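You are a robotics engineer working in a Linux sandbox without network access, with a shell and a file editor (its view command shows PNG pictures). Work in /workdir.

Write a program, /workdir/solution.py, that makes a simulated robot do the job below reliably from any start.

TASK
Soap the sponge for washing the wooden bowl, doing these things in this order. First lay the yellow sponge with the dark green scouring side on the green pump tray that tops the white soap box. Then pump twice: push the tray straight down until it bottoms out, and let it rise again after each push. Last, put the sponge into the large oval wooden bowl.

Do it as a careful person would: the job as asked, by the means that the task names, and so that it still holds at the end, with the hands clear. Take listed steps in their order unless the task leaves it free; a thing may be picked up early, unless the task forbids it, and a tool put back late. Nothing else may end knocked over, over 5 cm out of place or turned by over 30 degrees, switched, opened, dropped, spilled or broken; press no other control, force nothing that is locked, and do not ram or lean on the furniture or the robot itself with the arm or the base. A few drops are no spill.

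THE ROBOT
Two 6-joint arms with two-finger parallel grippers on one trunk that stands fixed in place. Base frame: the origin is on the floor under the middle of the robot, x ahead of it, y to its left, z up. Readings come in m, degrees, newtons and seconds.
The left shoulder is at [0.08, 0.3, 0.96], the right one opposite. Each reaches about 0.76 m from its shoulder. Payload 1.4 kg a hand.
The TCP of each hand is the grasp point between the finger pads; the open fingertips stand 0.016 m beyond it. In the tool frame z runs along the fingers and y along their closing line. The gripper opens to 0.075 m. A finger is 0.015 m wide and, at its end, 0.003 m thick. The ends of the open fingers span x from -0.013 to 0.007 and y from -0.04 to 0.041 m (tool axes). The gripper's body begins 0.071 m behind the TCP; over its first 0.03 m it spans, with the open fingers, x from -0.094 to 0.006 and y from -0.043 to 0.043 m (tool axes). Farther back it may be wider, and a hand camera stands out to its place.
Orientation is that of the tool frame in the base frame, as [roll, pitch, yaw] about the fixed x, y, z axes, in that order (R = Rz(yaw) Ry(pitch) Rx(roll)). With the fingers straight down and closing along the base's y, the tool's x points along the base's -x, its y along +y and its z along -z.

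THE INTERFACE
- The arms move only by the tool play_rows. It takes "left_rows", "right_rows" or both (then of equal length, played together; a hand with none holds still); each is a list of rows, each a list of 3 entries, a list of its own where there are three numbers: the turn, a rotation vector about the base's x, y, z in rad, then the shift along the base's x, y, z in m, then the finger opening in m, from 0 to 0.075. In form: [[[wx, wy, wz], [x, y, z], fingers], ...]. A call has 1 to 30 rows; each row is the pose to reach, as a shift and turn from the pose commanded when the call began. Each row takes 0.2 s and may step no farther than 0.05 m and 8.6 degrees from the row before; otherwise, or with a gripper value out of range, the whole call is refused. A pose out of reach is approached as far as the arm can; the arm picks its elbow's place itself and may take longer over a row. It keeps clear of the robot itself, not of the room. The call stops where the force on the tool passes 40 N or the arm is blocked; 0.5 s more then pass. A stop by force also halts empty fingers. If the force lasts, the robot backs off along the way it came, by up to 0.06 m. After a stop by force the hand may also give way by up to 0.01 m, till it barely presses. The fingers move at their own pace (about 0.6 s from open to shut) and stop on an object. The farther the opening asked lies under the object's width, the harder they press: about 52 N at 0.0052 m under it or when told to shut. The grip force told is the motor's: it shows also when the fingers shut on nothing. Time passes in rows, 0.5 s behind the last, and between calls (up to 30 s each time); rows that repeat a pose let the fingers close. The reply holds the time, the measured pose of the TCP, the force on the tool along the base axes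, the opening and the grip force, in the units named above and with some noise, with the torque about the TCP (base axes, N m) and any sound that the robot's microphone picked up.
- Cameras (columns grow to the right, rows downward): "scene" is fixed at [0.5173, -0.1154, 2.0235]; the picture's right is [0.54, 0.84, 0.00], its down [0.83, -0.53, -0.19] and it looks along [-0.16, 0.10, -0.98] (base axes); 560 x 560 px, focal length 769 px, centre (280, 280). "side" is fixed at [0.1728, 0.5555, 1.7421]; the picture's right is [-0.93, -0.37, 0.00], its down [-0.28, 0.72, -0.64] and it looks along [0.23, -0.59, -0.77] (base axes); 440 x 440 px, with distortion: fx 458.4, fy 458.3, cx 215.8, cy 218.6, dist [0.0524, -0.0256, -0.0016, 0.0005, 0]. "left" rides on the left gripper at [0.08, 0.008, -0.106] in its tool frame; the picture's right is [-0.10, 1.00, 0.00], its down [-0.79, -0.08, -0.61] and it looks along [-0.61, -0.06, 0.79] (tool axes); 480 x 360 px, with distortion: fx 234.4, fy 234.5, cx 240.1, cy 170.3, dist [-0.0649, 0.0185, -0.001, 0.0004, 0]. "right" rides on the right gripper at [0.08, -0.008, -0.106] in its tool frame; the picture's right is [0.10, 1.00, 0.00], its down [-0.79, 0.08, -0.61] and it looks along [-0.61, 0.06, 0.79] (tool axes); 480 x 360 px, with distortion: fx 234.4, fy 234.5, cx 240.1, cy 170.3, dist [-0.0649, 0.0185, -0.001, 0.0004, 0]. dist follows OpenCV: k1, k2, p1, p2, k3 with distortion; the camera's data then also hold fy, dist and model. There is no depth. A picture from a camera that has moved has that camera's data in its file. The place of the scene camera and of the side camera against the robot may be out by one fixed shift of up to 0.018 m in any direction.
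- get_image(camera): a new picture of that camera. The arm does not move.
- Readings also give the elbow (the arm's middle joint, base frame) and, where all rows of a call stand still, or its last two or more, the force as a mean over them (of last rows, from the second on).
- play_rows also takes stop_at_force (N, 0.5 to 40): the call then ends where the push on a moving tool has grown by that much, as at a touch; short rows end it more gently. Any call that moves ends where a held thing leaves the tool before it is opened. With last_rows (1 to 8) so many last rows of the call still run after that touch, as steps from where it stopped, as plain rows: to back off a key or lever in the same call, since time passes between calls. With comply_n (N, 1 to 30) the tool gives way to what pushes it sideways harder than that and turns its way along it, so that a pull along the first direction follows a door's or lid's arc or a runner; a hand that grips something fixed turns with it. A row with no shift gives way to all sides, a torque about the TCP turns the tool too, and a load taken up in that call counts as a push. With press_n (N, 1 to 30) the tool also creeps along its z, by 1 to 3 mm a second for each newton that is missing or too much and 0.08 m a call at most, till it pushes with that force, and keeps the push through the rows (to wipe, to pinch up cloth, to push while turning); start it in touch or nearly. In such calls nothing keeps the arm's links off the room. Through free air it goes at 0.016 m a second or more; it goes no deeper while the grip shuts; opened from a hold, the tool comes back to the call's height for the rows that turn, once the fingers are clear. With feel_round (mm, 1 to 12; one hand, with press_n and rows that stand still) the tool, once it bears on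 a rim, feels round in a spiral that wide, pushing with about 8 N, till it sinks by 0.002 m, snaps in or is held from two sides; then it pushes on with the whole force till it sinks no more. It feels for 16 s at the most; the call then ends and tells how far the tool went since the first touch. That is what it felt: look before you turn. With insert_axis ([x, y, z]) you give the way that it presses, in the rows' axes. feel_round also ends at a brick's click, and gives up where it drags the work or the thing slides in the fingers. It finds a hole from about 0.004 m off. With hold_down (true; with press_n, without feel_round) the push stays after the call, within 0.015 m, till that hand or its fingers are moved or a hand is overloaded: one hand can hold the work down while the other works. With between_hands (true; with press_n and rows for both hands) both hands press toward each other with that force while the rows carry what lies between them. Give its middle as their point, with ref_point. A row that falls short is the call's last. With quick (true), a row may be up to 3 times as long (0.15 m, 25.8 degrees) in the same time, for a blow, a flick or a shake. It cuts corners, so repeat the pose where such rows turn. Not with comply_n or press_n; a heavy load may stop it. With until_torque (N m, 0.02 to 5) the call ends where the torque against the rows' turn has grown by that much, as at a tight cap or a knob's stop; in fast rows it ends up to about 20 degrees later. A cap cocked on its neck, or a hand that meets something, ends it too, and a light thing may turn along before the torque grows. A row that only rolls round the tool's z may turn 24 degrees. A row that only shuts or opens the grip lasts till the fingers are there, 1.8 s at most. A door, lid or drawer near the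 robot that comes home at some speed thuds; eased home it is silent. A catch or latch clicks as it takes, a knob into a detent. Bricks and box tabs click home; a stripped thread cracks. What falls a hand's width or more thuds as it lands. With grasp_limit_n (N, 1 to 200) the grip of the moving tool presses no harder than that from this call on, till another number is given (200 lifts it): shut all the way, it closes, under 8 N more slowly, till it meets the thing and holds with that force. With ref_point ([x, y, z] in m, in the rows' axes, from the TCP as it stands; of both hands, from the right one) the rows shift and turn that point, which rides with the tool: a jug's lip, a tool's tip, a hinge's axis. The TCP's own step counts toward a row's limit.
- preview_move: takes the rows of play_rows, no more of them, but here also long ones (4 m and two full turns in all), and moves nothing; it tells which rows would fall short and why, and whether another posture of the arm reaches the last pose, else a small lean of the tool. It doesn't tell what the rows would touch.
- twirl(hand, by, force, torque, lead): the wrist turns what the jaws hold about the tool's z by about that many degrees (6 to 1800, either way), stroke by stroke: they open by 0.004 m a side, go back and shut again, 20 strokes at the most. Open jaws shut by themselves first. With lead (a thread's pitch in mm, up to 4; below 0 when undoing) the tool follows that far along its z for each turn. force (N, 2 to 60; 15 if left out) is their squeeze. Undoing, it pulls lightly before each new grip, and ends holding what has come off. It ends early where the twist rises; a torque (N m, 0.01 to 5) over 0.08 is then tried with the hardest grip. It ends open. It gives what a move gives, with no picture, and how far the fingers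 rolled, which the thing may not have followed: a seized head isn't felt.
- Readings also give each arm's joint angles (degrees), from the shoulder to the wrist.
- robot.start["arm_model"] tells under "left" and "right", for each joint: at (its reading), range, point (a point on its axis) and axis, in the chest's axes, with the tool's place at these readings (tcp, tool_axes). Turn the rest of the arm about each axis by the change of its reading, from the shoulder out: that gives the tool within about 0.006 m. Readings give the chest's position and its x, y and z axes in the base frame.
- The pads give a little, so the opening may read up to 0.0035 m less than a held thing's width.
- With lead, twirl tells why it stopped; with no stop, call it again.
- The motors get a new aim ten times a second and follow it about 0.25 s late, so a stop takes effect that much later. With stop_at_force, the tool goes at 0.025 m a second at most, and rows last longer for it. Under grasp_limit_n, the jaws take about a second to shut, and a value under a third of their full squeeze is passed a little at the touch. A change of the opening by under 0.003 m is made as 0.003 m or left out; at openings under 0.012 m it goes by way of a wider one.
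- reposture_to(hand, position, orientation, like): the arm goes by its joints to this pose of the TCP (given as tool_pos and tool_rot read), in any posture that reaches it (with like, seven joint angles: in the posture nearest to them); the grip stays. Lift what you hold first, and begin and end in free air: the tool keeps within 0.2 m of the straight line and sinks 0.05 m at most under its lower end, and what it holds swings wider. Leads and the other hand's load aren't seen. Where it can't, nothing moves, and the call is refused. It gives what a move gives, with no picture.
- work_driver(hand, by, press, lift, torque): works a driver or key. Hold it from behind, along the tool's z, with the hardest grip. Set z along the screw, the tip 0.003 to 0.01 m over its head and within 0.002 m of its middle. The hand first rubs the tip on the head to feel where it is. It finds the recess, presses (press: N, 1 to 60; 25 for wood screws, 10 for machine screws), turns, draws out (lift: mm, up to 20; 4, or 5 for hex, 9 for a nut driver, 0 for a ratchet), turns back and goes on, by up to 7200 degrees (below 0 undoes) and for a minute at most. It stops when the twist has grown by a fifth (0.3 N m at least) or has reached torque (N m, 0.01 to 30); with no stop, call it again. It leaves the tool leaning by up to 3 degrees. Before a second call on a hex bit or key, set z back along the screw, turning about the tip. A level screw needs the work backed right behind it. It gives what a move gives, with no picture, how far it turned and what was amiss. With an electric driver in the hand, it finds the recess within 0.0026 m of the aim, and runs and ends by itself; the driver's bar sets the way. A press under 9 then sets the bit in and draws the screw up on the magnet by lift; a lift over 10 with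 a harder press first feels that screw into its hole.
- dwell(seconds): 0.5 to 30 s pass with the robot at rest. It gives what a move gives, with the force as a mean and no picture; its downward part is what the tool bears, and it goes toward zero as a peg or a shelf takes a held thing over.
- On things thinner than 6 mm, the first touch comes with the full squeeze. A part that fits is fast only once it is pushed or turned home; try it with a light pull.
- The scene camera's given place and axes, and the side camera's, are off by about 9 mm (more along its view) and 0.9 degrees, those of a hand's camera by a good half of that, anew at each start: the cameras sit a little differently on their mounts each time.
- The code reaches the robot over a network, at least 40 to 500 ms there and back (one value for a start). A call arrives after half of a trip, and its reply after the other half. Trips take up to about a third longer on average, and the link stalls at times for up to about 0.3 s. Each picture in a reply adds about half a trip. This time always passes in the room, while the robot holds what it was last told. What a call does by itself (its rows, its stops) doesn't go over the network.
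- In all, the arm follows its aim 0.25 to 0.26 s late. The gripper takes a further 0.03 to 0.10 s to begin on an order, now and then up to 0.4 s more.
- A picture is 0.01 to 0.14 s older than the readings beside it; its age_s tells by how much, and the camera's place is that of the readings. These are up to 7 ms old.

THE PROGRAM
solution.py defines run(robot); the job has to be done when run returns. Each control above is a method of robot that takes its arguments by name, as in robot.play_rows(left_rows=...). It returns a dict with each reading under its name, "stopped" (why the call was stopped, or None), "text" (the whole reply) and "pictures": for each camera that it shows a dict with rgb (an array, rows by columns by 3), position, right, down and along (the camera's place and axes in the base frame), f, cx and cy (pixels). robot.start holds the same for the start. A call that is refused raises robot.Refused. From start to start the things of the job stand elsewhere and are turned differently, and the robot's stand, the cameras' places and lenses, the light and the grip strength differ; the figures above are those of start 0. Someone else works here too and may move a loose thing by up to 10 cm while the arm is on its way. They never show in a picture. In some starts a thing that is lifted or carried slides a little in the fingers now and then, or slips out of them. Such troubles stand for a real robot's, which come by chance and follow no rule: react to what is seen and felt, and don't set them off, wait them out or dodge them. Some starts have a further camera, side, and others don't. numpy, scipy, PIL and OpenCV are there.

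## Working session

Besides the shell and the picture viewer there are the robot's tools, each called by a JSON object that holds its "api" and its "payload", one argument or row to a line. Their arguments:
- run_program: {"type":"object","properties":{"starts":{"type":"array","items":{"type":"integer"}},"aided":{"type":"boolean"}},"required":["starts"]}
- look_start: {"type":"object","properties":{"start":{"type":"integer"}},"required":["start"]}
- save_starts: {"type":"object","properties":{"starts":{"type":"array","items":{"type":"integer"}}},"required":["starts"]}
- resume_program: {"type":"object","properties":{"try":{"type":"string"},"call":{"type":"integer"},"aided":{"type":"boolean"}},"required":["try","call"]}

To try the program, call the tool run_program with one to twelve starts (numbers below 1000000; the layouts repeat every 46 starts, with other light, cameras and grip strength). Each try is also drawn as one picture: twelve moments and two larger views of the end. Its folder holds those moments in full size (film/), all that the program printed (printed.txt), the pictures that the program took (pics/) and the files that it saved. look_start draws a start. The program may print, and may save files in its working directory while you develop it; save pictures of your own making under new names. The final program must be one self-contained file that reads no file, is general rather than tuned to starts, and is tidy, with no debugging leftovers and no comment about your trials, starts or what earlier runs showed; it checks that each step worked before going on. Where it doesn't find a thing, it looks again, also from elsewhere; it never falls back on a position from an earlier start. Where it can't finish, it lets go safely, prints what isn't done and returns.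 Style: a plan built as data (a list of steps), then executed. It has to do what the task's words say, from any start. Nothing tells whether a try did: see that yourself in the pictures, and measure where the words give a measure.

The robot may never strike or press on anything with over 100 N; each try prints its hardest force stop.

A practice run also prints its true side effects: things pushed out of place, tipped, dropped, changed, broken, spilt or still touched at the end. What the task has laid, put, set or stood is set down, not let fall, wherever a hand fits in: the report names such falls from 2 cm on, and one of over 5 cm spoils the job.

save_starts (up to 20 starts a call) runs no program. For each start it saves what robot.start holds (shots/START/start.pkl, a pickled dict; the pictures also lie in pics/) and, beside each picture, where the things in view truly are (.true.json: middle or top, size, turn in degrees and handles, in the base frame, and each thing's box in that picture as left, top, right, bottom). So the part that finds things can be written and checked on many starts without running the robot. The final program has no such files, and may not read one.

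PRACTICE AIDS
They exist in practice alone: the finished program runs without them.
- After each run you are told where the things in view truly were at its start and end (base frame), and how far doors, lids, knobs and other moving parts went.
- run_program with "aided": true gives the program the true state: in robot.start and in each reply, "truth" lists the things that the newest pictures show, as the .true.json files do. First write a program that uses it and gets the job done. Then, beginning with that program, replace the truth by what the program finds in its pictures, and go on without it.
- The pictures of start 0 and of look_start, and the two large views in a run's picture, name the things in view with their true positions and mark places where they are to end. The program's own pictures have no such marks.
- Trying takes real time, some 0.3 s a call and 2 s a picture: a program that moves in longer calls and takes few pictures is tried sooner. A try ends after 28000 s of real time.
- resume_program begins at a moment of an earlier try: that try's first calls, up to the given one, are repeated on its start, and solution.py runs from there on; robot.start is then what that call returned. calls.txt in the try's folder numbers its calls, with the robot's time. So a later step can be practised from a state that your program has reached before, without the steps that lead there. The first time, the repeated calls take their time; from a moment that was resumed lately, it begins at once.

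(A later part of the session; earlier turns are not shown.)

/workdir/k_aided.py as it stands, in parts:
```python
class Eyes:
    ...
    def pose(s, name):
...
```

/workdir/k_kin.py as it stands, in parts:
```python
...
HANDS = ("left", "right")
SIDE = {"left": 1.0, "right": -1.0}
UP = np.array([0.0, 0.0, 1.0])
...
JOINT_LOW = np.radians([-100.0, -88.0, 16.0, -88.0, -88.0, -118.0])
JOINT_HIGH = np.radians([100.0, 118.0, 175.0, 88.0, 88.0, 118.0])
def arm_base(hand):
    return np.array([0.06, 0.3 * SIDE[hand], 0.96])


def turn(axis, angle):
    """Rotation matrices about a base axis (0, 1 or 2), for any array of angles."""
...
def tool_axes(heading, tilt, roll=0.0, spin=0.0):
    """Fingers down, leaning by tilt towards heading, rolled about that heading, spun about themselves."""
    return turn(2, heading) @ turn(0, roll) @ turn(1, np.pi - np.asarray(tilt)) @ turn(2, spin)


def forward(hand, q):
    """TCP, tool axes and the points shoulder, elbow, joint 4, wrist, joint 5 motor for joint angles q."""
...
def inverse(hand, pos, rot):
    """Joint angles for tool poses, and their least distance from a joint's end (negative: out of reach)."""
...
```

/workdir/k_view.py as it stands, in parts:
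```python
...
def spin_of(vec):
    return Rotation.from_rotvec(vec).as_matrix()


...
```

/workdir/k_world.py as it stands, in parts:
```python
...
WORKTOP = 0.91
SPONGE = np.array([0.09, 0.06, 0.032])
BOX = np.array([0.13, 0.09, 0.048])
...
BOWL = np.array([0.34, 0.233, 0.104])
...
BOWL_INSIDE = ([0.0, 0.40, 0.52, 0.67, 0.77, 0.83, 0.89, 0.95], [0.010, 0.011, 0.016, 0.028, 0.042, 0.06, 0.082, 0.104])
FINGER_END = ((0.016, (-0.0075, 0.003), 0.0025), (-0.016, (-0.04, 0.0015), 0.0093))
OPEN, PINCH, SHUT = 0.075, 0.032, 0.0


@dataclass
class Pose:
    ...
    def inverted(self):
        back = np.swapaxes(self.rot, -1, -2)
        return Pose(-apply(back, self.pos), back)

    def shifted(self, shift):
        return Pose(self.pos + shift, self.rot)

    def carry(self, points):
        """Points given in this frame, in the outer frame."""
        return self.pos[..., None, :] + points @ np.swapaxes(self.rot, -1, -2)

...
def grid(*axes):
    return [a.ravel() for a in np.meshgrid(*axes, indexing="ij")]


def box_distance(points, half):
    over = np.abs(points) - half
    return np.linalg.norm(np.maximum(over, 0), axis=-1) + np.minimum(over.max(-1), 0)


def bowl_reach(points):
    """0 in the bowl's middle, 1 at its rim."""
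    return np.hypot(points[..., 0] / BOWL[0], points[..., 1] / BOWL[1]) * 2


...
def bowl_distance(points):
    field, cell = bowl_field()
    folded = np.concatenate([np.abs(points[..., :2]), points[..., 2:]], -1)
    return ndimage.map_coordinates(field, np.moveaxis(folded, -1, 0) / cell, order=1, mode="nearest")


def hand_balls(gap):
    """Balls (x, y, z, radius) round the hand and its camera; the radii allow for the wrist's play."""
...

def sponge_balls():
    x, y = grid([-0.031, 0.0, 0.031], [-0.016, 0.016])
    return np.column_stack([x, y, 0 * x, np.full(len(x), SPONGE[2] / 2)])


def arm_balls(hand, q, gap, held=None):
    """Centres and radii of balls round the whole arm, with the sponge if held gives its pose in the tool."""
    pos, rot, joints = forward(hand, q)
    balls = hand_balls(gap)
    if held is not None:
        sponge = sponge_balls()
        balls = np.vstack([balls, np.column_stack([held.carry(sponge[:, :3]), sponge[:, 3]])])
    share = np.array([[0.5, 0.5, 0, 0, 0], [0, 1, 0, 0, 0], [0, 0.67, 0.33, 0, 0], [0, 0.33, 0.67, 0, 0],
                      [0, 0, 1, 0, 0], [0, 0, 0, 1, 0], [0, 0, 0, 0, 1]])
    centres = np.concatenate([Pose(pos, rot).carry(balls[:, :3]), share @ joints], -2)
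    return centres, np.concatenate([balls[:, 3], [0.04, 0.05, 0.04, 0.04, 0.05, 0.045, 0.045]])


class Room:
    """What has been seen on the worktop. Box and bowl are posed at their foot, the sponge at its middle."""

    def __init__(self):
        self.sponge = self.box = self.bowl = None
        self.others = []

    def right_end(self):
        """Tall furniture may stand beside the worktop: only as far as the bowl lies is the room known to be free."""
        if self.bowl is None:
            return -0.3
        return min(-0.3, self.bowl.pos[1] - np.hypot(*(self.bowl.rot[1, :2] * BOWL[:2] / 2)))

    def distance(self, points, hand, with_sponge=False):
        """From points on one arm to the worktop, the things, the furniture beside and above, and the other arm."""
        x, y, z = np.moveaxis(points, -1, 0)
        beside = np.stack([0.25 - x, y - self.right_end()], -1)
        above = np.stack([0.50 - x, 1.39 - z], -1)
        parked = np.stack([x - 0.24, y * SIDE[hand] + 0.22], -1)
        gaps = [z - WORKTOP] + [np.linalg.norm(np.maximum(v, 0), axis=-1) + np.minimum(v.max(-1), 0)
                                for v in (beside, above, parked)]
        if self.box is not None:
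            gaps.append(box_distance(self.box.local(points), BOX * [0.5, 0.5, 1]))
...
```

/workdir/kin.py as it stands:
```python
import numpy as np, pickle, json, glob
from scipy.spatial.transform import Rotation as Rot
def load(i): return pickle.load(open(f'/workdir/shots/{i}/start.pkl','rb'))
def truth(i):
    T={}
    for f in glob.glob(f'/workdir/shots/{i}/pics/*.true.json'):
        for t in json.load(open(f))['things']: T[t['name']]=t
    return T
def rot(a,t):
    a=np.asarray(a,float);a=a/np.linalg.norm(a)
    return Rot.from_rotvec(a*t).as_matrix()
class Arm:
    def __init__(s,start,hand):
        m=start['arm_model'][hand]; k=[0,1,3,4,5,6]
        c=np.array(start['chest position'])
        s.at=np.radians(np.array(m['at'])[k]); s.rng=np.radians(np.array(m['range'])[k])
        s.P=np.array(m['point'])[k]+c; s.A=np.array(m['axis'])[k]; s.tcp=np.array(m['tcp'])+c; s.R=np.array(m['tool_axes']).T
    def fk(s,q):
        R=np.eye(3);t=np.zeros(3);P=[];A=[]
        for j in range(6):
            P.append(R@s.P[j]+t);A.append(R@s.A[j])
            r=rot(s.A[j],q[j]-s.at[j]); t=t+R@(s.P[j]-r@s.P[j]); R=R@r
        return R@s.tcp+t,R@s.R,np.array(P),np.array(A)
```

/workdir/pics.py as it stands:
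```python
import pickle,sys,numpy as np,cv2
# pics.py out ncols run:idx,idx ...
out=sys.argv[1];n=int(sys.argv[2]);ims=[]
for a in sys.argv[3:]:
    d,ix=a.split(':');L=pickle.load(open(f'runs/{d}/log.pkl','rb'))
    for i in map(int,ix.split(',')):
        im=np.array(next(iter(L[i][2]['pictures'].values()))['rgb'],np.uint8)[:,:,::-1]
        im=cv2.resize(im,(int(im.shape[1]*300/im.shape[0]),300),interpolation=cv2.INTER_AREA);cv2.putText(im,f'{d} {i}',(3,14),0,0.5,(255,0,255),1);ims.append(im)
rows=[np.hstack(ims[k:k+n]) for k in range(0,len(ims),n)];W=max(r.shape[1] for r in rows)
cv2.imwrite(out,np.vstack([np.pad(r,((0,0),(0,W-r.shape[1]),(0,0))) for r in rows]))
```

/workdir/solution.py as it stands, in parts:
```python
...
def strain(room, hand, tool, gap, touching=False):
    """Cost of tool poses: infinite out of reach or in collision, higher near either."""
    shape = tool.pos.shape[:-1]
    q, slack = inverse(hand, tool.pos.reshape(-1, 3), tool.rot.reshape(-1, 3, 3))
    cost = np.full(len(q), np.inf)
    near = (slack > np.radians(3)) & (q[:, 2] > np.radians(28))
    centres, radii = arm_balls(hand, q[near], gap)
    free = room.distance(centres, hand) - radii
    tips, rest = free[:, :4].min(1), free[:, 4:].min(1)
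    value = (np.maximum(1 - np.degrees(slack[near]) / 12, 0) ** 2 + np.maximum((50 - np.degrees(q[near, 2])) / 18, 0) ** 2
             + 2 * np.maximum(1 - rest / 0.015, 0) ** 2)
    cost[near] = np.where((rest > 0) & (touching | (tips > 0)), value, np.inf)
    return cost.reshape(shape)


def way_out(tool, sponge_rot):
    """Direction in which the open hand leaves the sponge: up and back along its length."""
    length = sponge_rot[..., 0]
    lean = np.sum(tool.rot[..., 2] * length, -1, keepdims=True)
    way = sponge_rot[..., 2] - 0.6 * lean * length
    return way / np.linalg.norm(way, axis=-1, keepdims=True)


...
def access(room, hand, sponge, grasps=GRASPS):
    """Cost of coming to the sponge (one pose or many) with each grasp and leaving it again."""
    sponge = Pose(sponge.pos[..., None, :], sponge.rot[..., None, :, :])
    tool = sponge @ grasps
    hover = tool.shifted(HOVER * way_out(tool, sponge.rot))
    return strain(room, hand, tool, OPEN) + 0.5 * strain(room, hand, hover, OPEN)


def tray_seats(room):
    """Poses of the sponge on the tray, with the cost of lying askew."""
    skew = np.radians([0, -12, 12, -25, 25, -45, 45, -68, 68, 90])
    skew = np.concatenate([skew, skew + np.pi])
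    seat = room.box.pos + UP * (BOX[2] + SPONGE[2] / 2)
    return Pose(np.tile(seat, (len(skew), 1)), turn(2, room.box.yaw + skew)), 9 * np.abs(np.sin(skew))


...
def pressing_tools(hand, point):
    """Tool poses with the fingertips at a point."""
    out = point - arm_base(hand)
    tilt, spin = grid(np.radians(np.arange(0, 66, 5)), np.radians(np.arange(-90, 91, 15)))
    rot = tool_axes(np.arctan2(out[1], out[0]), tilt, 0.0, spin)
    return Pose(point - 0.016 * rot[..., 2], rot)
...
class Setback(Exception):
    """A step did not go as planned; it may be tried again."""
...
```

View /workdir/view/a.png

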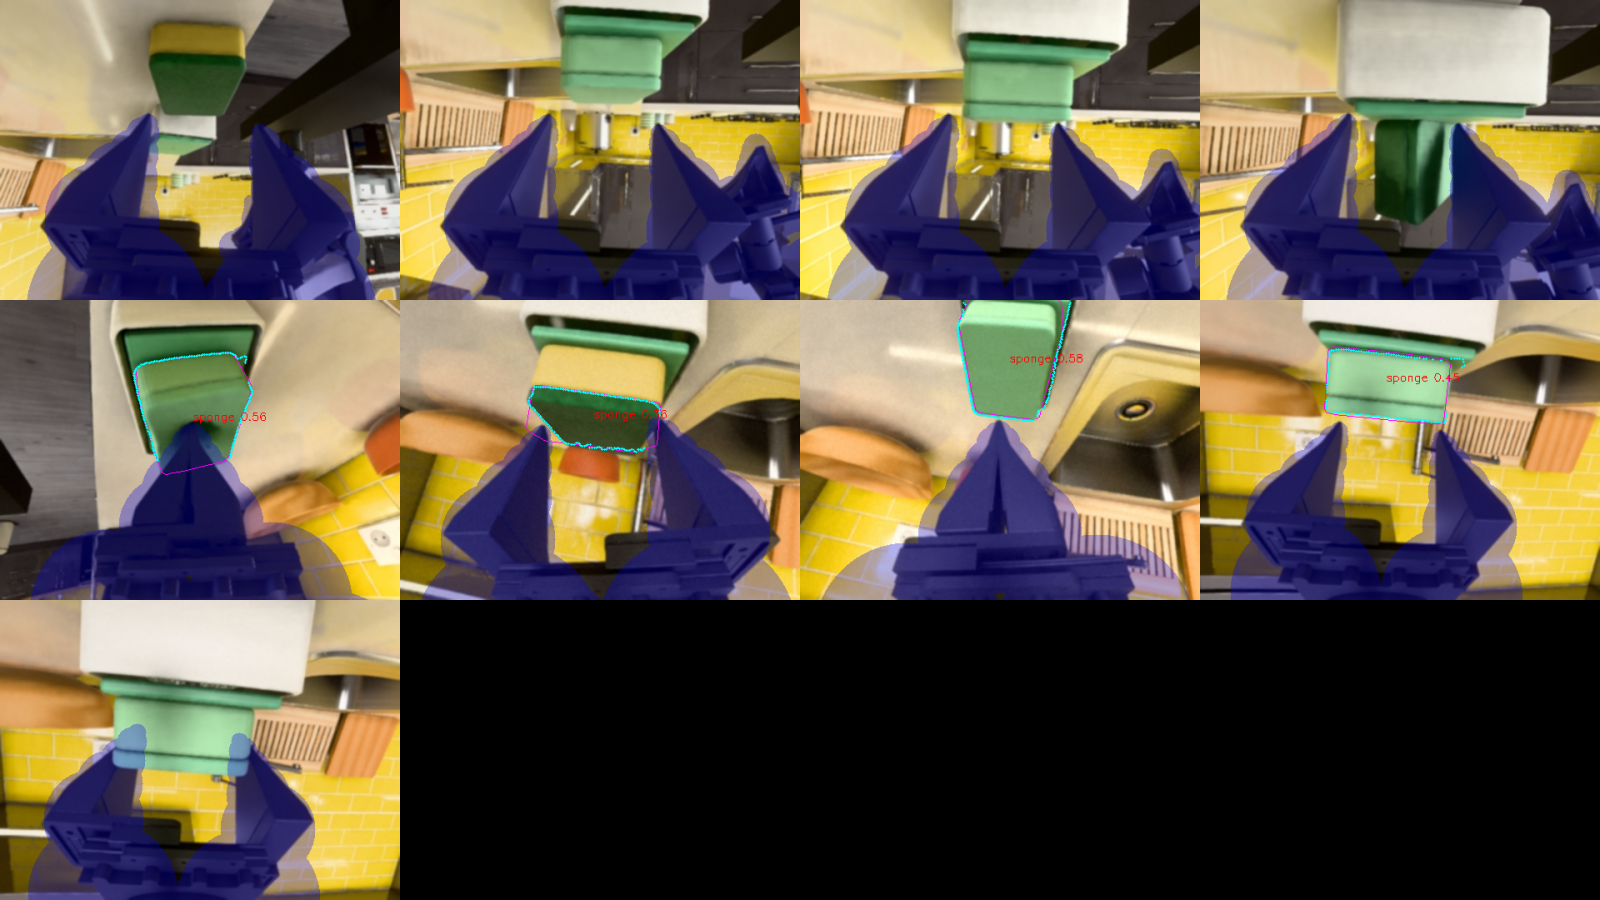

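View /workdir/start0/pics/000_scene.png

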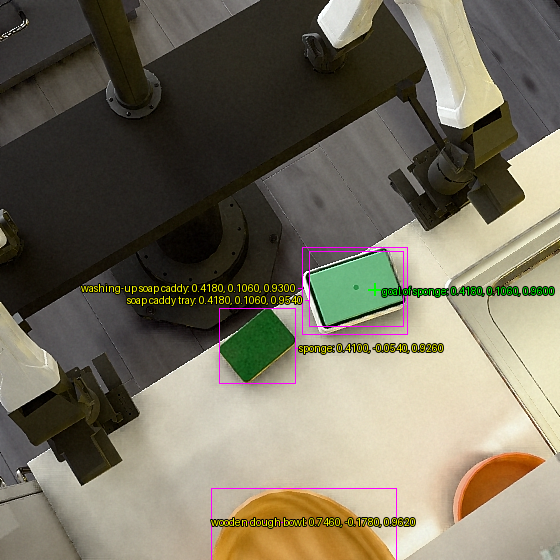

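```bash
cd /workdir && for r in 009_start22 009_start27 008_start0; do echo $r; python - <<E
import pickle
L=pickle.load(open('runs/$r/log.pkl','rb'));g={}
o=[]
for i,(n,k,r) in enumerate(L):
    if n=='play_rows': g=r
    if n=='get_image' and k['camera'] in('left','right') and g and 0.02<g[k['camera']+'_finger_gap']<0.05:o.append(i)
print(o)
E
done; python - <<E
import pickle
L=pickle.load(open('/workdir/runs/008_start22/log.pkl','rb'));last=None
for i,(n,k,r) in enumerate(L):
    for t in r.get('truth',[]):
        if t['name']=='washing-up soap caddy' and (t['centre'],t['yaw'])!=last: last=(t['centre'],t['yaw']);print(i,last)
E
cat seetest.py | head -30
```

```text
009_start22
[23, 26, 31, 72, 77, 85]
009_start27
[27, 30, 35, 84, 90, 94]
008_start0
[26, 30, 36, 85, 92]
0 ([0.377, 0.098, 0.93], -73.0)
10 ([0.398, 0.058, 0.93], -72.0)
58 ([0.399, 0.058, 0.93], -72.0)
from kin import load,truth
import time,sys,json,pickle
for f in ('head.py','k_kin.py','k_world.py','k_view.py','k_see.py'): exec(open(f).read())
from study import room_of
np.set_printoptions(precision=1,suppress=True,linewidth=200)
ST={'sponge':[Pose(UP*0.926,np.eye(3))],'box':[Pose(UP*0.91,np.eye(3))],'bowl':[Pose(UP*0.91,np.eye(3))]}
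def toolof(s,h): return Pose(np.array(s[h+'_tool_pos']),Rotation.from_euler('xyz',s[h+'_tool_rot'],degrees=True).as_matrix())
def jointsof(s,h): return np.radians(np.delete(s[h+"_joint angles"],2)-[0,0,0,0,90,0])*[-SIDE[h],1,1,1,-SIDE[h],-SIDE[h]]
if __name__=='__main__':
  for i in range(int(sys.argv[1]),int(sys.argv[2])):
    s=load(i);r=room_of(truth(i));o=f'{i:2d}';t=time.time()
    for c in ('scene','side'):
        v=View(s['pictures'][c])
        for h in HANDS:
            ce,ra=arm_balls(h,jointsof(s,h),OPEN);v.hidden|=v.covered_by(ce,ra+0.015)
        for n in ST:
            f=sightings_in(v,n,ST[n]);T=getattr(r,n)
            if not f: o+=' |      none        ';continue
            d=np.linalg.norm((f[0].pose.pos-T.pos)[:2]);a=(np.degrees(f[0].pose.yaw-T.yaw)+90)%180-90
            bad=max([x.merit for x in f if np.linalg.norm((x.pose.pos-T.pos)[:2])>0.06],default=0)
            o+=' | %3.0f %3.0f %.2f %.2f%s'%(d*1000,a,f[0].merit,bad,'*' if d>0.045 or abs(a)>10 else ' ')
    print(o,'%.1fs'%(time.time()-t),flush=True)
```

```bash
cd /workdir && python pics.py view/a.png 4 009_start22:23,26,31,72,77,85 009_start27:27,30,35,84,90,94
```

```text
(no output)
```

View /workdir/view/a.png

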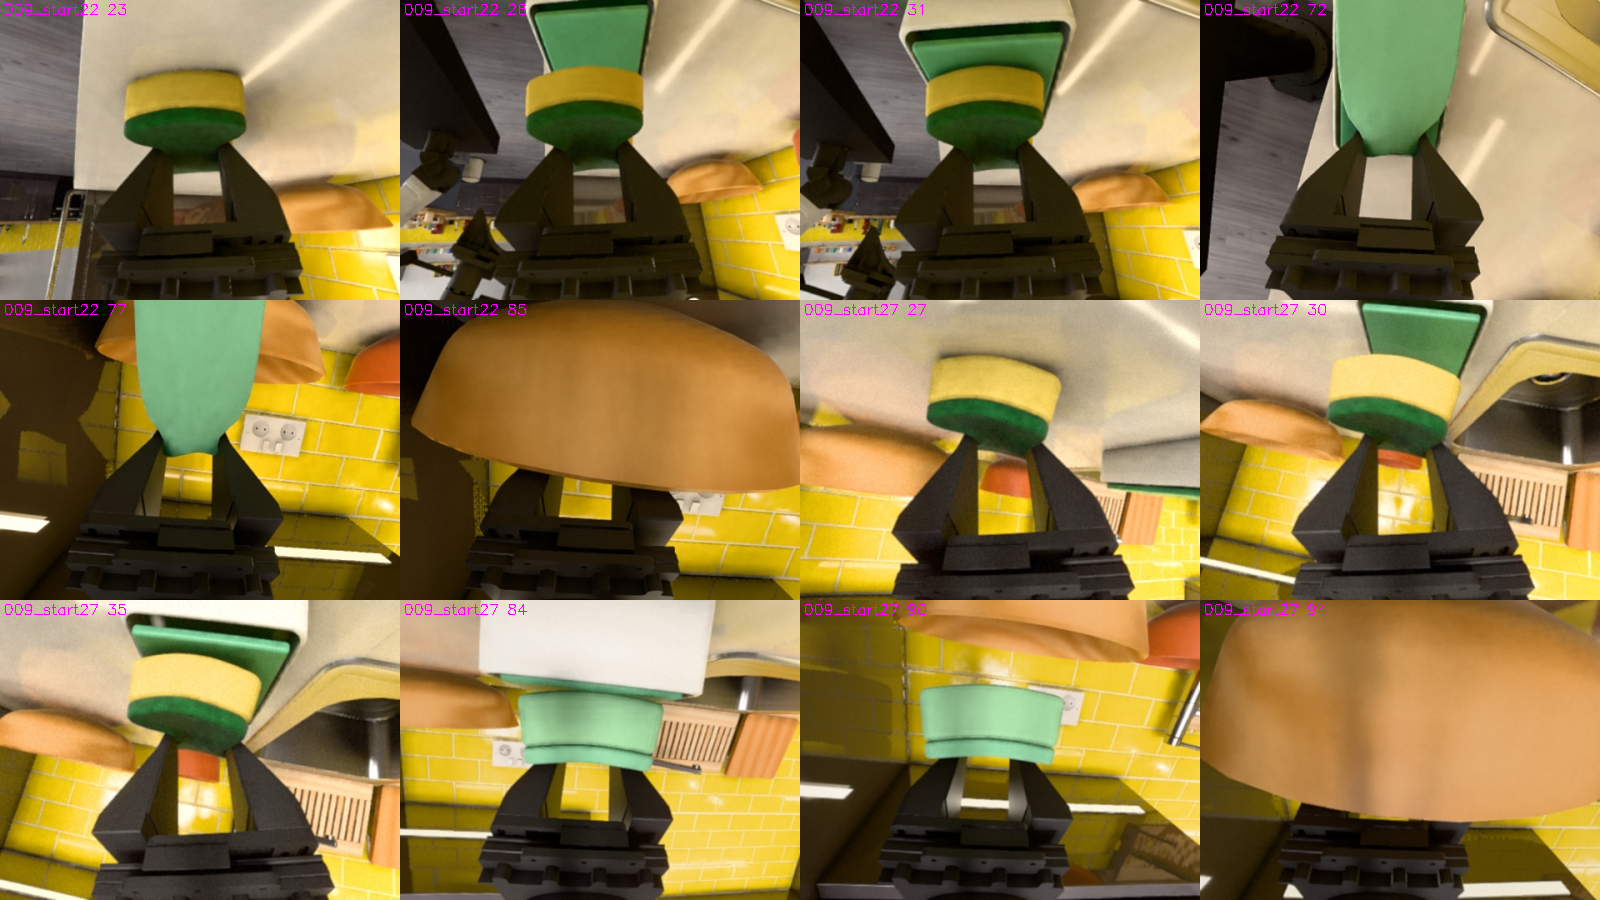

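```bash
cd /workdir && mkdir -p old && cp k_*.py old/ && python - <<'E'
import re
s=open('k_world.py').read()
a=s.index('def sponge_balls():')
s=s[:a]+'''def sponge_balls():
    x, y = grid([-0.031, 0.0, 0.031], [-0.016, 0.016])
    return np.column_stack([x, y, 0 * x, np.full(len(x), SPONGE[2] / 2)])


def arm_balls(tool, links, gap, held=None):
    """Centres and radii of balls round the whole arm, with the sponge if held gives its pose in the tool."""
    balls = hand_balls(gap)
    if held is not None:
        sponge = sponge_balls()
        balls = np.vstack([balls, np.column_stack([held.carry(sponge[:, :3]), sponge[:, 3]])])
    share = np.array([[0.5, 0.5, 0, 0, 0], [0, 1, 0, 0, 0], [0, 0.67, 0.33, 0, 0], [0, 0.33, 0.67, 0, 0],
                      [0, 0, 1, 0, 0], [0, 0, 0, 1, 0], [0, 0, 0, 0, 1]])
    centres = np.concatenate([tool.carry(balls[:, :3]), share @ links], -2)
    return centres, np.concatenate([balls[:, 3], [0.04, 0.05, 0.04, 0.04, 0.05, 0.045, 0.045]])


def corner_distance(*overs):
    """Distance from the region in which all of these coordinates are negative."""
    over = np.stack(overs, -1)
    return np.linalg.norm(np.maximum(over, 0), axis=-1) + np.minimum(over.max(-1), 0)


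class Room:
    """What the cameras have shown. Box and bowl are posed at their foot, the sponge at its middle."""

    def __init__(self):
        self.sponge = self.box = self.bowl = None
        self.known_worktop = []
        self.misread = {hand: Pose(SAG * UP, np.eye(3)) for hand in HANDS}

    def as_read(self, hand, tool):
        """What the motors read when the hand truly has this pose."""
        return Pose(tool.pos + self.misread[hand].pos, self.misread[hand].rot @ tool.rot)

    def as_true(self, hand, tool):
        return Pose(tool.pos - self.misread[hand].pos, self.misread[hand].rot.T @ tool.rot)

    def joints_for(self, hand, tool):
        tool = self.as_read(hand, tool)
        return inverse(hand, tool.pos, tool.rot)

    def sponge_on_tray(self):
        place = self.box.local(self.sponge.pos) - (BOX[2] + SPONGE[2] / 2) * UP
        return np.all(np.abs(place) < [0.03, 0.022, 0.01])

    def right_end(self):
        """Tall furniture may stand beside the worktop: only as far as the bowl lies is the room known to be free."""
        if self.bowl is None:
            return -0.3
        return min(-0.3, self.bowl.pos[1] - np.hypot(*(self.bowl.rot[1, :2] * BOWL[:2] / 2)))

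    def clearance(self, hand, q, gap, held=None, with_sponge=False):
        """Centres of the arm's balls and their distance from the worktop, the things, the furniture and the other arm."""
        pos, rot, links = forward(hand, q)
        centres, radii = arm_balls(self.as_true(hand, Pose(pos, rot)), links, gap, held)
        x, y, z = np.moveaxis(centres, -1, 0)
        gaps = [z - WORKTOP, corner_distance(0.25 - x, y - self.right_end()), corner_distance(0.5 - x, 1.39 - z),
                corner_distance(x - 0.24, y * SIDE[hand] + 0.22)]
        if self.box is not None:
            gaps.append(box_distance(self.box.local(centres), BOX * [0.5, 0.5, 1]))
        if self.bowl is not None:
            gaps.append(bowl_distance(self.bowl.local(centres)))
            gaps.append(corner_distance(0.7 - x, self.bowl.pos[1] + 0.13 - y, z - WORKTOP - BOWL[2]))
        if with_sponge and self.sponge is not None:
            gaps.append(box_distance(self.sponge.local(centres), SPONGE / 2))
        return centres, np.min(gaps, 0) - radii
'''
s=s.replace('''OPEN, PINCH, SHUT = 0.075, 0.032, 0.0
''','''OPEN, PINCH, SHUT = 0.075, 0.032, 0.0
SAG = 0.01
''')
s=s.replace('''def box_distance(points, half):
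    over = np.abs(points) - half
    return np.linalg.norm(np.maximum(over, 0), axis=-1) + np.minimum(over.max(-1), 0)
''','''def corner_distance(*overs):
    """Distance from the region in which all of these coordinates are negative."""
    over = np.stack(overs, -1)
    return np.linalg.norm(np.maximum(over, 0), axis=-1) + np.minimum(over.max(-1), 0)


def box_distance(points, half):
    return corner_distance(*np.moveaxis(np.abs(points) - half, -1, 0))
''')
i=s.rindex('def corner_distance');j=s.index('class Room:')
s=s[:i]+s[j:]
open('k_world.py','w').write(s)
E
cat > k_plan.py <<'E'


# ---------------------------------------------------------------- choosing poses
HOVER = 0.06
GRASP_HEIGHT = 0.006


def strain(room, hand, tool, gap, held=None, touching=False):
    """Cost of tool poses: infinite out of reach or in collision, higher near either."""
    q, slack = room.joints_for(hand, tool)
    cost = np.full(slack.shape, np.inf)
    near = (slack > np.radians(3)) & (q[..., 2] > np.radians(28))
    free = room.clearance(hand, q[near], gap, held)[1]
    tips, rest = free[:, :4].min(1), free[:, 4:].min(1)
    value = (np.maximum(1 - np.degrees(slack[near]) / 12, 0) ** 2 + np.maximum((50 - np.degrees(q[near][:, 2])) / 18, 0) ** 2
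             + 2 * np.maximum(1 - rest / 0.015, 0) ** 2)
    cost[near] = np.where((rest > 0) & (touching | (tips > 0)), value, np.inf)
    return cost


def way_out(tool, sponge):
    """Direction in which the open hand leaves the sponge: up and back along its length."""
    length = sponge.rot[..., 0]
    lean = np.sum(tool.rot[..., 2] * length, -1, keepdims=True)
    way = sponge.rot[..., 2] - 0.6 * lean * length
    return way / np.linalg.norm(way, axis=-1, keepdims=True)


def over(sponge, grasp, height):
    tool = sponge @ grasp
    return tool.shifted(height * way_out(tool, sponge))


def grasp_poses(heading, tilt, roll, back):
    height = GRASP_HEIGHT + 0.03 * np.abs(np.sin(roll))
    return Pose(np.column_stack([-back * np.cos(heading), 0 * back, height]), tool_axes(heading, tilt, roll))


def grasp_set():
    """Tool poses in the sponge's frame that close across its width, their costs, and the holds that they come to."""
    heading, tilt, roll, back = grid([0, np.pi], np.radians(np.arange(-60, 61, 10)), np.radians([-14, -7, 0, 7, 14]),
                                     [-0.026, -0.013, 0.0, 0.013, 0.026])
    cost = (np.degrees(roll) / 9) ** 2 + (back / 0.022) ** 2 + ((np.degrees(tilt) - 10) / 50) ** 2
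    kinds, kind_of = np.unique([tilt, back], axis=1, return_inverse=True)
    holds = grasp_poses(0 * kinds[0], kinds[0], 0 * kinds[0], kinds[1]).inverted()
    return grasp_poses(heading, tilt, roll, back), cost, holds, kind_of


GRASPS, GRASP_COST, HOLDS, HOLD_OF = grasp_set()


def access(room, hand, sponge, grasps=GRASPS):
    """Cost of coming to the sponge (one pose or many) with each grasp and leaving it again."""
    sponge = Pose(sponge.pos[..., None, :], sponge.rot[..., None, :, :])
    return strain(room, hand, sponge @ grasps, OPEN) + 0.5 * strain(room, hand, over(sponge, grasps, HOVER), OPEN)


def tray_seats(room):
    """Poses of the sponge on the tray, with the cost of lying askew."""
    skew = np.radians([0, -12, 12, -25, 25, -45, 45, -68, 68, 90])
    skew = np.concatenate([skew, skew + np.pi])
    seat = room.box.pos + UP * (BOX[2] + SPONGE[2] / 2)
    return Pose(np.tile(seat, (len(skew), 1)), turn(2, room.box.yaw + skew)), 9 * np.abs(np.sin(skew))


def worktop_seats(room):
    """Poses of the sponge on free worktop, between the places at which things have been seen standing."""
    x, y = grid(np.arange(0.34, 0.62, 0.04), np.arange(-0.25, 0.2, 0.06))
    places = np.column_stack([x, y, np.full(len(x), WORKTOP + SPONGE[2] / 2)])
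    known = np.array(room.known_worktop)
    places = places[(x > known[:, 0].min() + 0.02) & (y < known[:, 1].max() - 0.03) & (y > room.right_end() + 0.12)
                    & (box_distance(room.box.local(places), BOX * [0.5, 0.5, 1]) > 0.075)
                    & (bowl_distance(room.bowl.local(places + 0.08 * UP)) > 0.075)]
    index, yaw = grid(np.arange(len(places)), np.radians(np.arange(0, 360, 30)))
    return Pose(places[index], turn(2, yaw))


def bowl_drop(sponge):
    """How far the sponge's middle sinks when it is let go at these poses (in the bowl's frame)."""
    azimuth = np.arctan2(sponge.rot[..., 1, 0], sponge.rot[..., 0, 0])
    along, across = grid([-1.0, 1.0], [-1.0, 1.0])
    corners = np.column_stack([along, across, -np.ones(4)]) * (SPONGE / 2 - [0.003, 0.003, 0])
    pitch = roll = 0 * azimuth
    for _ in range(6):
        rot = turn(2, azimuth) @ turn(1, pitch) @ turn(0, roll)
        points = Pose(sponge.pos * [1, 1, 0], rot).carry(corners)
        rise = np.interp(bowl_reach(points), *BOWL_INSIDE) - points[..., 2]
        pitch, roll = pitch - 0.5 * rise @ along / (2 * SPONGE[0]), roll + 0.5 * rise @ across / (2 * SPONGE[1])
    misfit = np.degrees(np.arccos(np.minimum(np.abs(np.sum(rot[..., 2] * sponge.rot[..., 2], -1)), 1)))
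    slope = np.degrees(np.arccos(rot[..., 2, 2]))
    tumbles = np.clip(np.max([(misfit - 20) / 30, (slope - 38) / 15, (bowl_reach(sponge.pos) - 0.6) / 0.1], 0), 0, 1)
    floor = BOWL_INSIDE[1][0] + SPONGE[2] / 2 + 0.003
    return sponge.pos[..., 2] - (rise.mean(-1) * (1 - tumbles) + floor * tumbles)


def bowl_cost(room, tool, held):
    """Cost of letting go at these tool poses."""
    sponge = room.bowl.inverted() @ tool @ held
    balls = sponge_balls()
    gap = (bowl_distance(sponge.carry(balls[:, :3])) - balls[:, 3]).min(-1)
    height = np.maximum(sponge.pos[..., 2] - 0.045, 0)
    cost = 400 * np.maximum(bowl_drop(sponge) - 0.006, 0) + 1500 * np.maximum(-gap, 0) + 200 * height
    return np.where(bowl_reach(sponge.pos) < 0.8, cost, np.inf)


def bowl_release(room, hand, holds, breed=12):
    """For each hold (the sponge's pose in the tool), the best tool pose to let go in the bowl, and its cost."""
    def tools(spec):
        pos = room.bowl.carry(spec[..., :3])
        out = pos - arm_base(hand)
        return Pose(pos, tool_axes(np.arctan2(out[..., 1], out[..., 0]) + spec[..., 3], spec[..., 4], 0.0, spec[..., 5]))

    rng = np.random.default_rng(0)
    span = np.array([0.15, 0.10, 0.05, 0.4, 0.7, 2.0])
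    spec = rng.uniform(-1, 1, (60000, 6)) * span + [0, 0, 0.078, 0, 0.8, 0]
    spec = spec[bowl_reach(spec) < 0.85]
    spec = spec[np.argsort(~np.isfinite(strain(room, hand, tools(spec), OPEN)), kind="stable")[:40 * breed]]
    spec = np.tile(spec, (len(holds.pos), 1, 1))
    for scale in 0.2 * 0.72 ** np.arange(9):
        cost = strain(room, hand, tools(spec), OPEN) + bowl_cost(room, tools(spec), holds[:, None])
        best = np.take_along_axis(spec, np.argsort(cost)[:, :10, None], 1)
        fresh = np.repeat(best, breed, 1)
        spec = np.concatenate([best, fresh + rng.normal(0, scale, fresh.shape) * span], 1)
        if np.isinf(cost).all():
            break
    return tools(best[:, 0]), cost.min(1)


def fingertip_poses(hand, point):
    """Tool poses with the fingertips at a point."""
    out = point - arm_base(hand)
    tilt, spin = grid(np.radians(np.arange(0, 66, 5)), np.radians(np.arange(-90, 91, 15)))
    rot = tool_axes(np.arctan2(out[1], out[0]), tilt, 0.0, spin)
    return Pose(point - 0.016 * rot[..., 2], rot)


def vantage(room, hand, near, held, mount, points, reach=0.12):
    """A tool pose not far from near, in which the hand's camera looks down on the points past fingers and sponge."""
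    rng = np.random.default_rng(0)
    shift = rng.uniform([-1, -1, 0.3], [1, 1, 1.5], (6000, 3)) * reach
    swing = rng.normal(0, 2 * reach, (6000, 3)) * rng.uniform(0, 1, (6000, 1))
    tools = Pose(near.pos + shift, spin_of(swing) @ near.rot)
    cameras = tools @ mount
    rays = points - cameras.pos[:, None]
    rays /= np.linalg.norm(rays, axis=-1, keepdims=True)
    local = rays @ cameras.rot
    seen = np.all(np.abs(local[..., :2]) < [0.92, 0.64] * local[..., 2:], -1)
    centres, radii = arm_balls(mount.inverted(), np.zeros((5, 3)), OPEN if held is None else PINCH, held)
    for centre, radius in zip(centres, radii + 0.003):
        if centre[2] > 1.2 * radius:
            seen &= local @ centre < np.sqrt(centre @ centre - radius ** 2)
    grazing = np.maximum(rays[..., 2].mean(1) + 0.6, 0)
    cost = (strain(room, hand, tools, OPEN, held) + 15 * (1 - seen.mean(1)) + 15 * grazing
            + (2 * np.linalg.norm(shift, axis=1) + 0.4 * np.linalg.norm(swing, axis=1)) / reach)
    if np.isinf(cost.min()):
        raise Setback(f"the {hand} arm has no place to look from")
    return tools[cost.argmin()]
E
cat > k_move.py <<'E'


# ---------------------------------------------------------------- moving
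def angle_between(rot_a, rot_b):
    return np.arccos(np.clip((np.sum(rot_a * rot_b, (-1, -2)) - 1) / 2, -1, 1))


def eased(count):
    """Shares of the way for so many rows, gentle at both ends."""
    t = np.arange(1, count + 1) / count
    return t - np.sin(2 * np.pi * t) / (2 * np.pi) * 0.8


def route(room, hand, start, goal, gap, held):
    """Dense joint path from start to goal, bent to keep clear of everything; a held sponge stays low over the worktop."""
    rng = np.random.default_rng(0)
    t = np.linspace(0, 1, 33)[:, None]
    bumps = np.stack([np.sin(np.pi * t), np.sin(2 * np.pi * t), np.sin(np.pi * t) ** 0.5])[..., 0]
    spread = np.array([0.5, 0.25, 0.25])[:, None] * [0.3, 0.5, 0.5, 0.5, 0.4, 0.6]

    def paths(weights):
        return start + (goal - start) * t + bumps.T @ weights

    def rate(q):
        centres, free = room.clearance(hand, q, gap, held, with_sponge=held is None)
        allowed = np.minimum(np.minimum(free[:, :1] + 0.25 * t, free[:, -1:] + 0.25 * (1 - t)), 0.035)
        short = np.maximum(allowed - free, 0).max(2)
        past = np.maximum(np.maximum(JOINT_LOW + 0.03 - q, q - JOINT_HIGH + 0.03), 0)[:, 1:-1].sum((1, 2))
        straight = np.maximum(np.minimum(0.6, q[:, [0, -1], 2].min(1))[:, None] - q[..., 2], 0).sum(1)
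        length = np.linalg.norm(np.diff(centres, axis=1), axis=-1).mean(2).sum(1)
        x, _, z = np.moveaxis(centres[:, :, 0], -1, 0)
        astray = np.maximum(z - z[:, [0, -1]].max(), 0) + 2 * np.maximum(x[:, [0, -1]].min() - x, 0)
        cost = length + 3 * astray.mean(1) * (held is not None) + 600 * (short ** 2).sum(1) + 5 * past + straight
        return cost, (np.minimum(allowed, 0) - free).max((1, 2))

    best = np.zeros((3, 6))
    for scale in (1.0, 0.5, 0.3, 0.2, 0.12, 0.07):
        weights = best + np.concatenate([np.zeros((1, 3, 6)), rng.normal(0, scale, (90, 3, 6)) * spread])
        cost, depth = rate(paths(weights))
        best = weights[cost.argmin()]
    if depth[cost.argmin()] > 0.008:
        raise Setback(f"no clear way for the {hand} arm")
    return paths(best)


class Arm:
    """One arm's controls, in terms of the hand's true pose as far as it is known."""

    def __init__(self, link, room, hand):
        self.link, self.room, self.hand = link, room, hand
        self.gap = OPEN
        self.held = None

    def __getitem__(self, reading):
        return np.array(self.link.state[f"{self.hand}_{reading}"], float)

    @property
    def reading(self):
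        return Pose(self["tool_pos"], Rotation.from_euler("xyz", self["tool_rot"], degrees=True).as_matrix())

    @property
    def tool(self):
        return self.room.as_true(self.hand, self.reading)

    @property
    def joints(self):
        angles = np.radians(np.delete(self["joint angles"], 2) - [0, 0, 0, 0, 90, 0])
        return angles * [-SIDE[self.hand], 1, 1, 1, -SIDE[self.hand], -SIDE[self.hand]]

    def play(self, readings, gap=None, rest=0):
        """Lead the hand through poses as the motors read them, a row each; tells why it was stopped, if it was."""
        self.gap = self.gap if gap is None else gap
        origin = self.reading
        order = list(range(len(readings.pos))) + [-1] * rest
        for first in range(0, len(order), 30):
            part = readings[order[first:first + 30]]
            turns = Rotation.from_matrix(part.rot @ origin.rot.T).as_rotvec()
            rows = [[w.tolist(), (p - origin.pos).tolist(), float(self.gap)] for w, p in zip(turns, part.pos)]
            stopped = self.link.play(self.hand, rows)
            if stopped:
                return stopped
            origin = part[-1]
        return None

    def line(self, goal, step=0.01, gap=None, rest=0):
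        now, goal = self.reading, self.room.as_read(self.hand, goal)
        shift, swing = goal.pos - now.pos, Rotation.from_matrix(goal.rot @ now.rot.T).as_rotvec()
        share = eased(int(max(np.linalg.norm(shift) / step, np.linalg.norm(swing) / 0.06)) + 1)[:, None]
        return self.play(Pose(now.pos + share * shift, spin_of(share * swing) @ now.rot), gap, rest)

    def settle(self, goal, within, tries=3):
        """Take up what the soft joints have left short."""
        for _ in range(tries):
            if np.linalg.norm(goal.pos - self.tool.pos) < within and angle_between(goal.rot, self.tool.rot) < 0.03 + 3 * within:
                break
            self.check(self.line(goal, 0.005))

    def move(self, goal, within=0.002):
        self.check(self.line(goal, 0.008))
        self.settle(goal, within)

    def follow(self, path, gap=None, step=0.025):
        pos, rot, _ = forward(self.hand, path)
        effort = np.max([np.linalg.norm(np.diff(pos, axis=0), axis=1) / step, angle_between(rot[1:], rot[:-1]) / 0.075,
                         np.abs(np.diff(path, axis=0)).max(1) / 0.085], 0)
        done = np.append(0, np.cumsum(effort + 1e-6))
        marks = eased(int(done[-1]) + 2) * done[-1]
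        q = np.column_stack([np.interp(marks, done, joint) for joint in path.T])
        return self.play(Pose(*forward(self.hand, q)[:2]), gap)

    def go(self, q, gap=None):
        """Travel to these joint angles, round whatever is in the way."""
        path = route(self.room, self.hand, self.joints, q, OPEN if self.held is None else PINCH, self.held)
        self.check(self.follow(path, gap))
        self.settle(self.room.as_true(self.hand, Pose(*forward(self.hand, q)[:2])), 0.008, 2)

    def grip(self, gap):
        self.play(self.reading[None], gap, rest=4)

    def holding(self):
        return self["grip_force"] > 2.5 and self["finger_gap"] > 0.015

    def check(self, stopped):
        if self.held is not None and not self.holding():
            self.held = None
            raise Setback("the sponge slipped out of the hand")
        if stopped:
            raise Setback(f"the {self.hand} arm was stopped: {stopped}")


class Link:
    """The calls to the robot, and its latest readings."""

    def __init__(self, robot):
        self.robot = robot
        self.state = robot.start

    def play(self, hand, rows):
        self.state = self.robot.play_rows(**{f"{hand}_rows": rows})
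        return self.state["stopped"]

    def picture(self, camera):
        return self.robot.get_image(camera=camera)["pictures"][camera]
E
python - <<'E'
import pickle
L=pickle.load(open('/workdir/runs/009_start22/log.pkl','rb'))
for n,k,r in L:
    if n=='get_image': print(r.keys()); print({k:v for k,v in next(iter(r['pictures'].values())).items() if k!='rgb'}); print(r['text'][:600]);break
for n,k,r in L:
    if n=='play_rows': print(r.keys()); print(r['pictures'].keys()); print(r['text'][:900]);break
E
```

```text
dict_keys(['stopped', 'text', 'taken', 'truth', 'pictures'])
{'position': array([0.1027, 0.6166, 2.1957]), 'right': array([-0.926 , -0.3776,  0.    ]), 'down': array([-0.3178,  0.7793, -0.5401]), 'along': array([ 0.2039, -0.5001, -0.8416]), 'f': 769.3, 'cx': 280.0, 'cy': 280.0, 'age_s': 0.098}
taken
dict_keys(['stopped', 'text', 'time_s', 'left_tool_pos', 'left_tool_rot', 'left_wrist_force', 'left_moment', 'left_finger_gap', 'left_grip_force', 'left_joint angles', 'left_elbow', 'right_tool_pos', 'right_tool_rot', 'right_wrist_force', 'right_moment', 'right_finger_gap', 'right_grip_force', 'right_joint angles', 'right_elbow', "left joints allow a turn about the tool's z of", 'chest position', 'chest axes', 'truth', 'pictures'])
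dict_keys([])
time_s: 4.7
left_tool_pos: [0.2412, 0.2113, 1.1182]
left_tool_rot: [179.8, 27.0, 155.3]
left_wrist_force: [-0.5, 1.5, -2.6]
left_moment: [0.01, -0.06, 0.04]
left_finger_gap: 0.0
left_grip_force: 42.5
left_joint angles: [26.6, -20.8, 0.0, 89.3, 84.6, 91.1, 1.7]
left_elbow: [-0.0061, 0.333, 1.207]
right_tool_pos: [0.4984, -0.299, 1.0365]
right_tool_rot: [-179.5, 29.1, -179.4]
right_wrist_force: [-0.1, 0.4, 0.2]
right_moment: [-0.03, 0.0, 0.01]
right_finger_gap: 0.075
right_grip_force: 0.1
right_joint angles: [0.3, 21.1, 0.0, 68.5, 61.2, 90.4, -0.3]
right_elbow: [0.1751, -0.2992, 1.206]
left joints allow a turn about the tool's z of: [130.0, -130.0]
chest position: [0.0001, 0.0001, 0.9601]
chest axes: [[1.0, 0.0, 0.0], [0.0, 1.0, 0.0], [0.0, 0.0, 1.0]]
```

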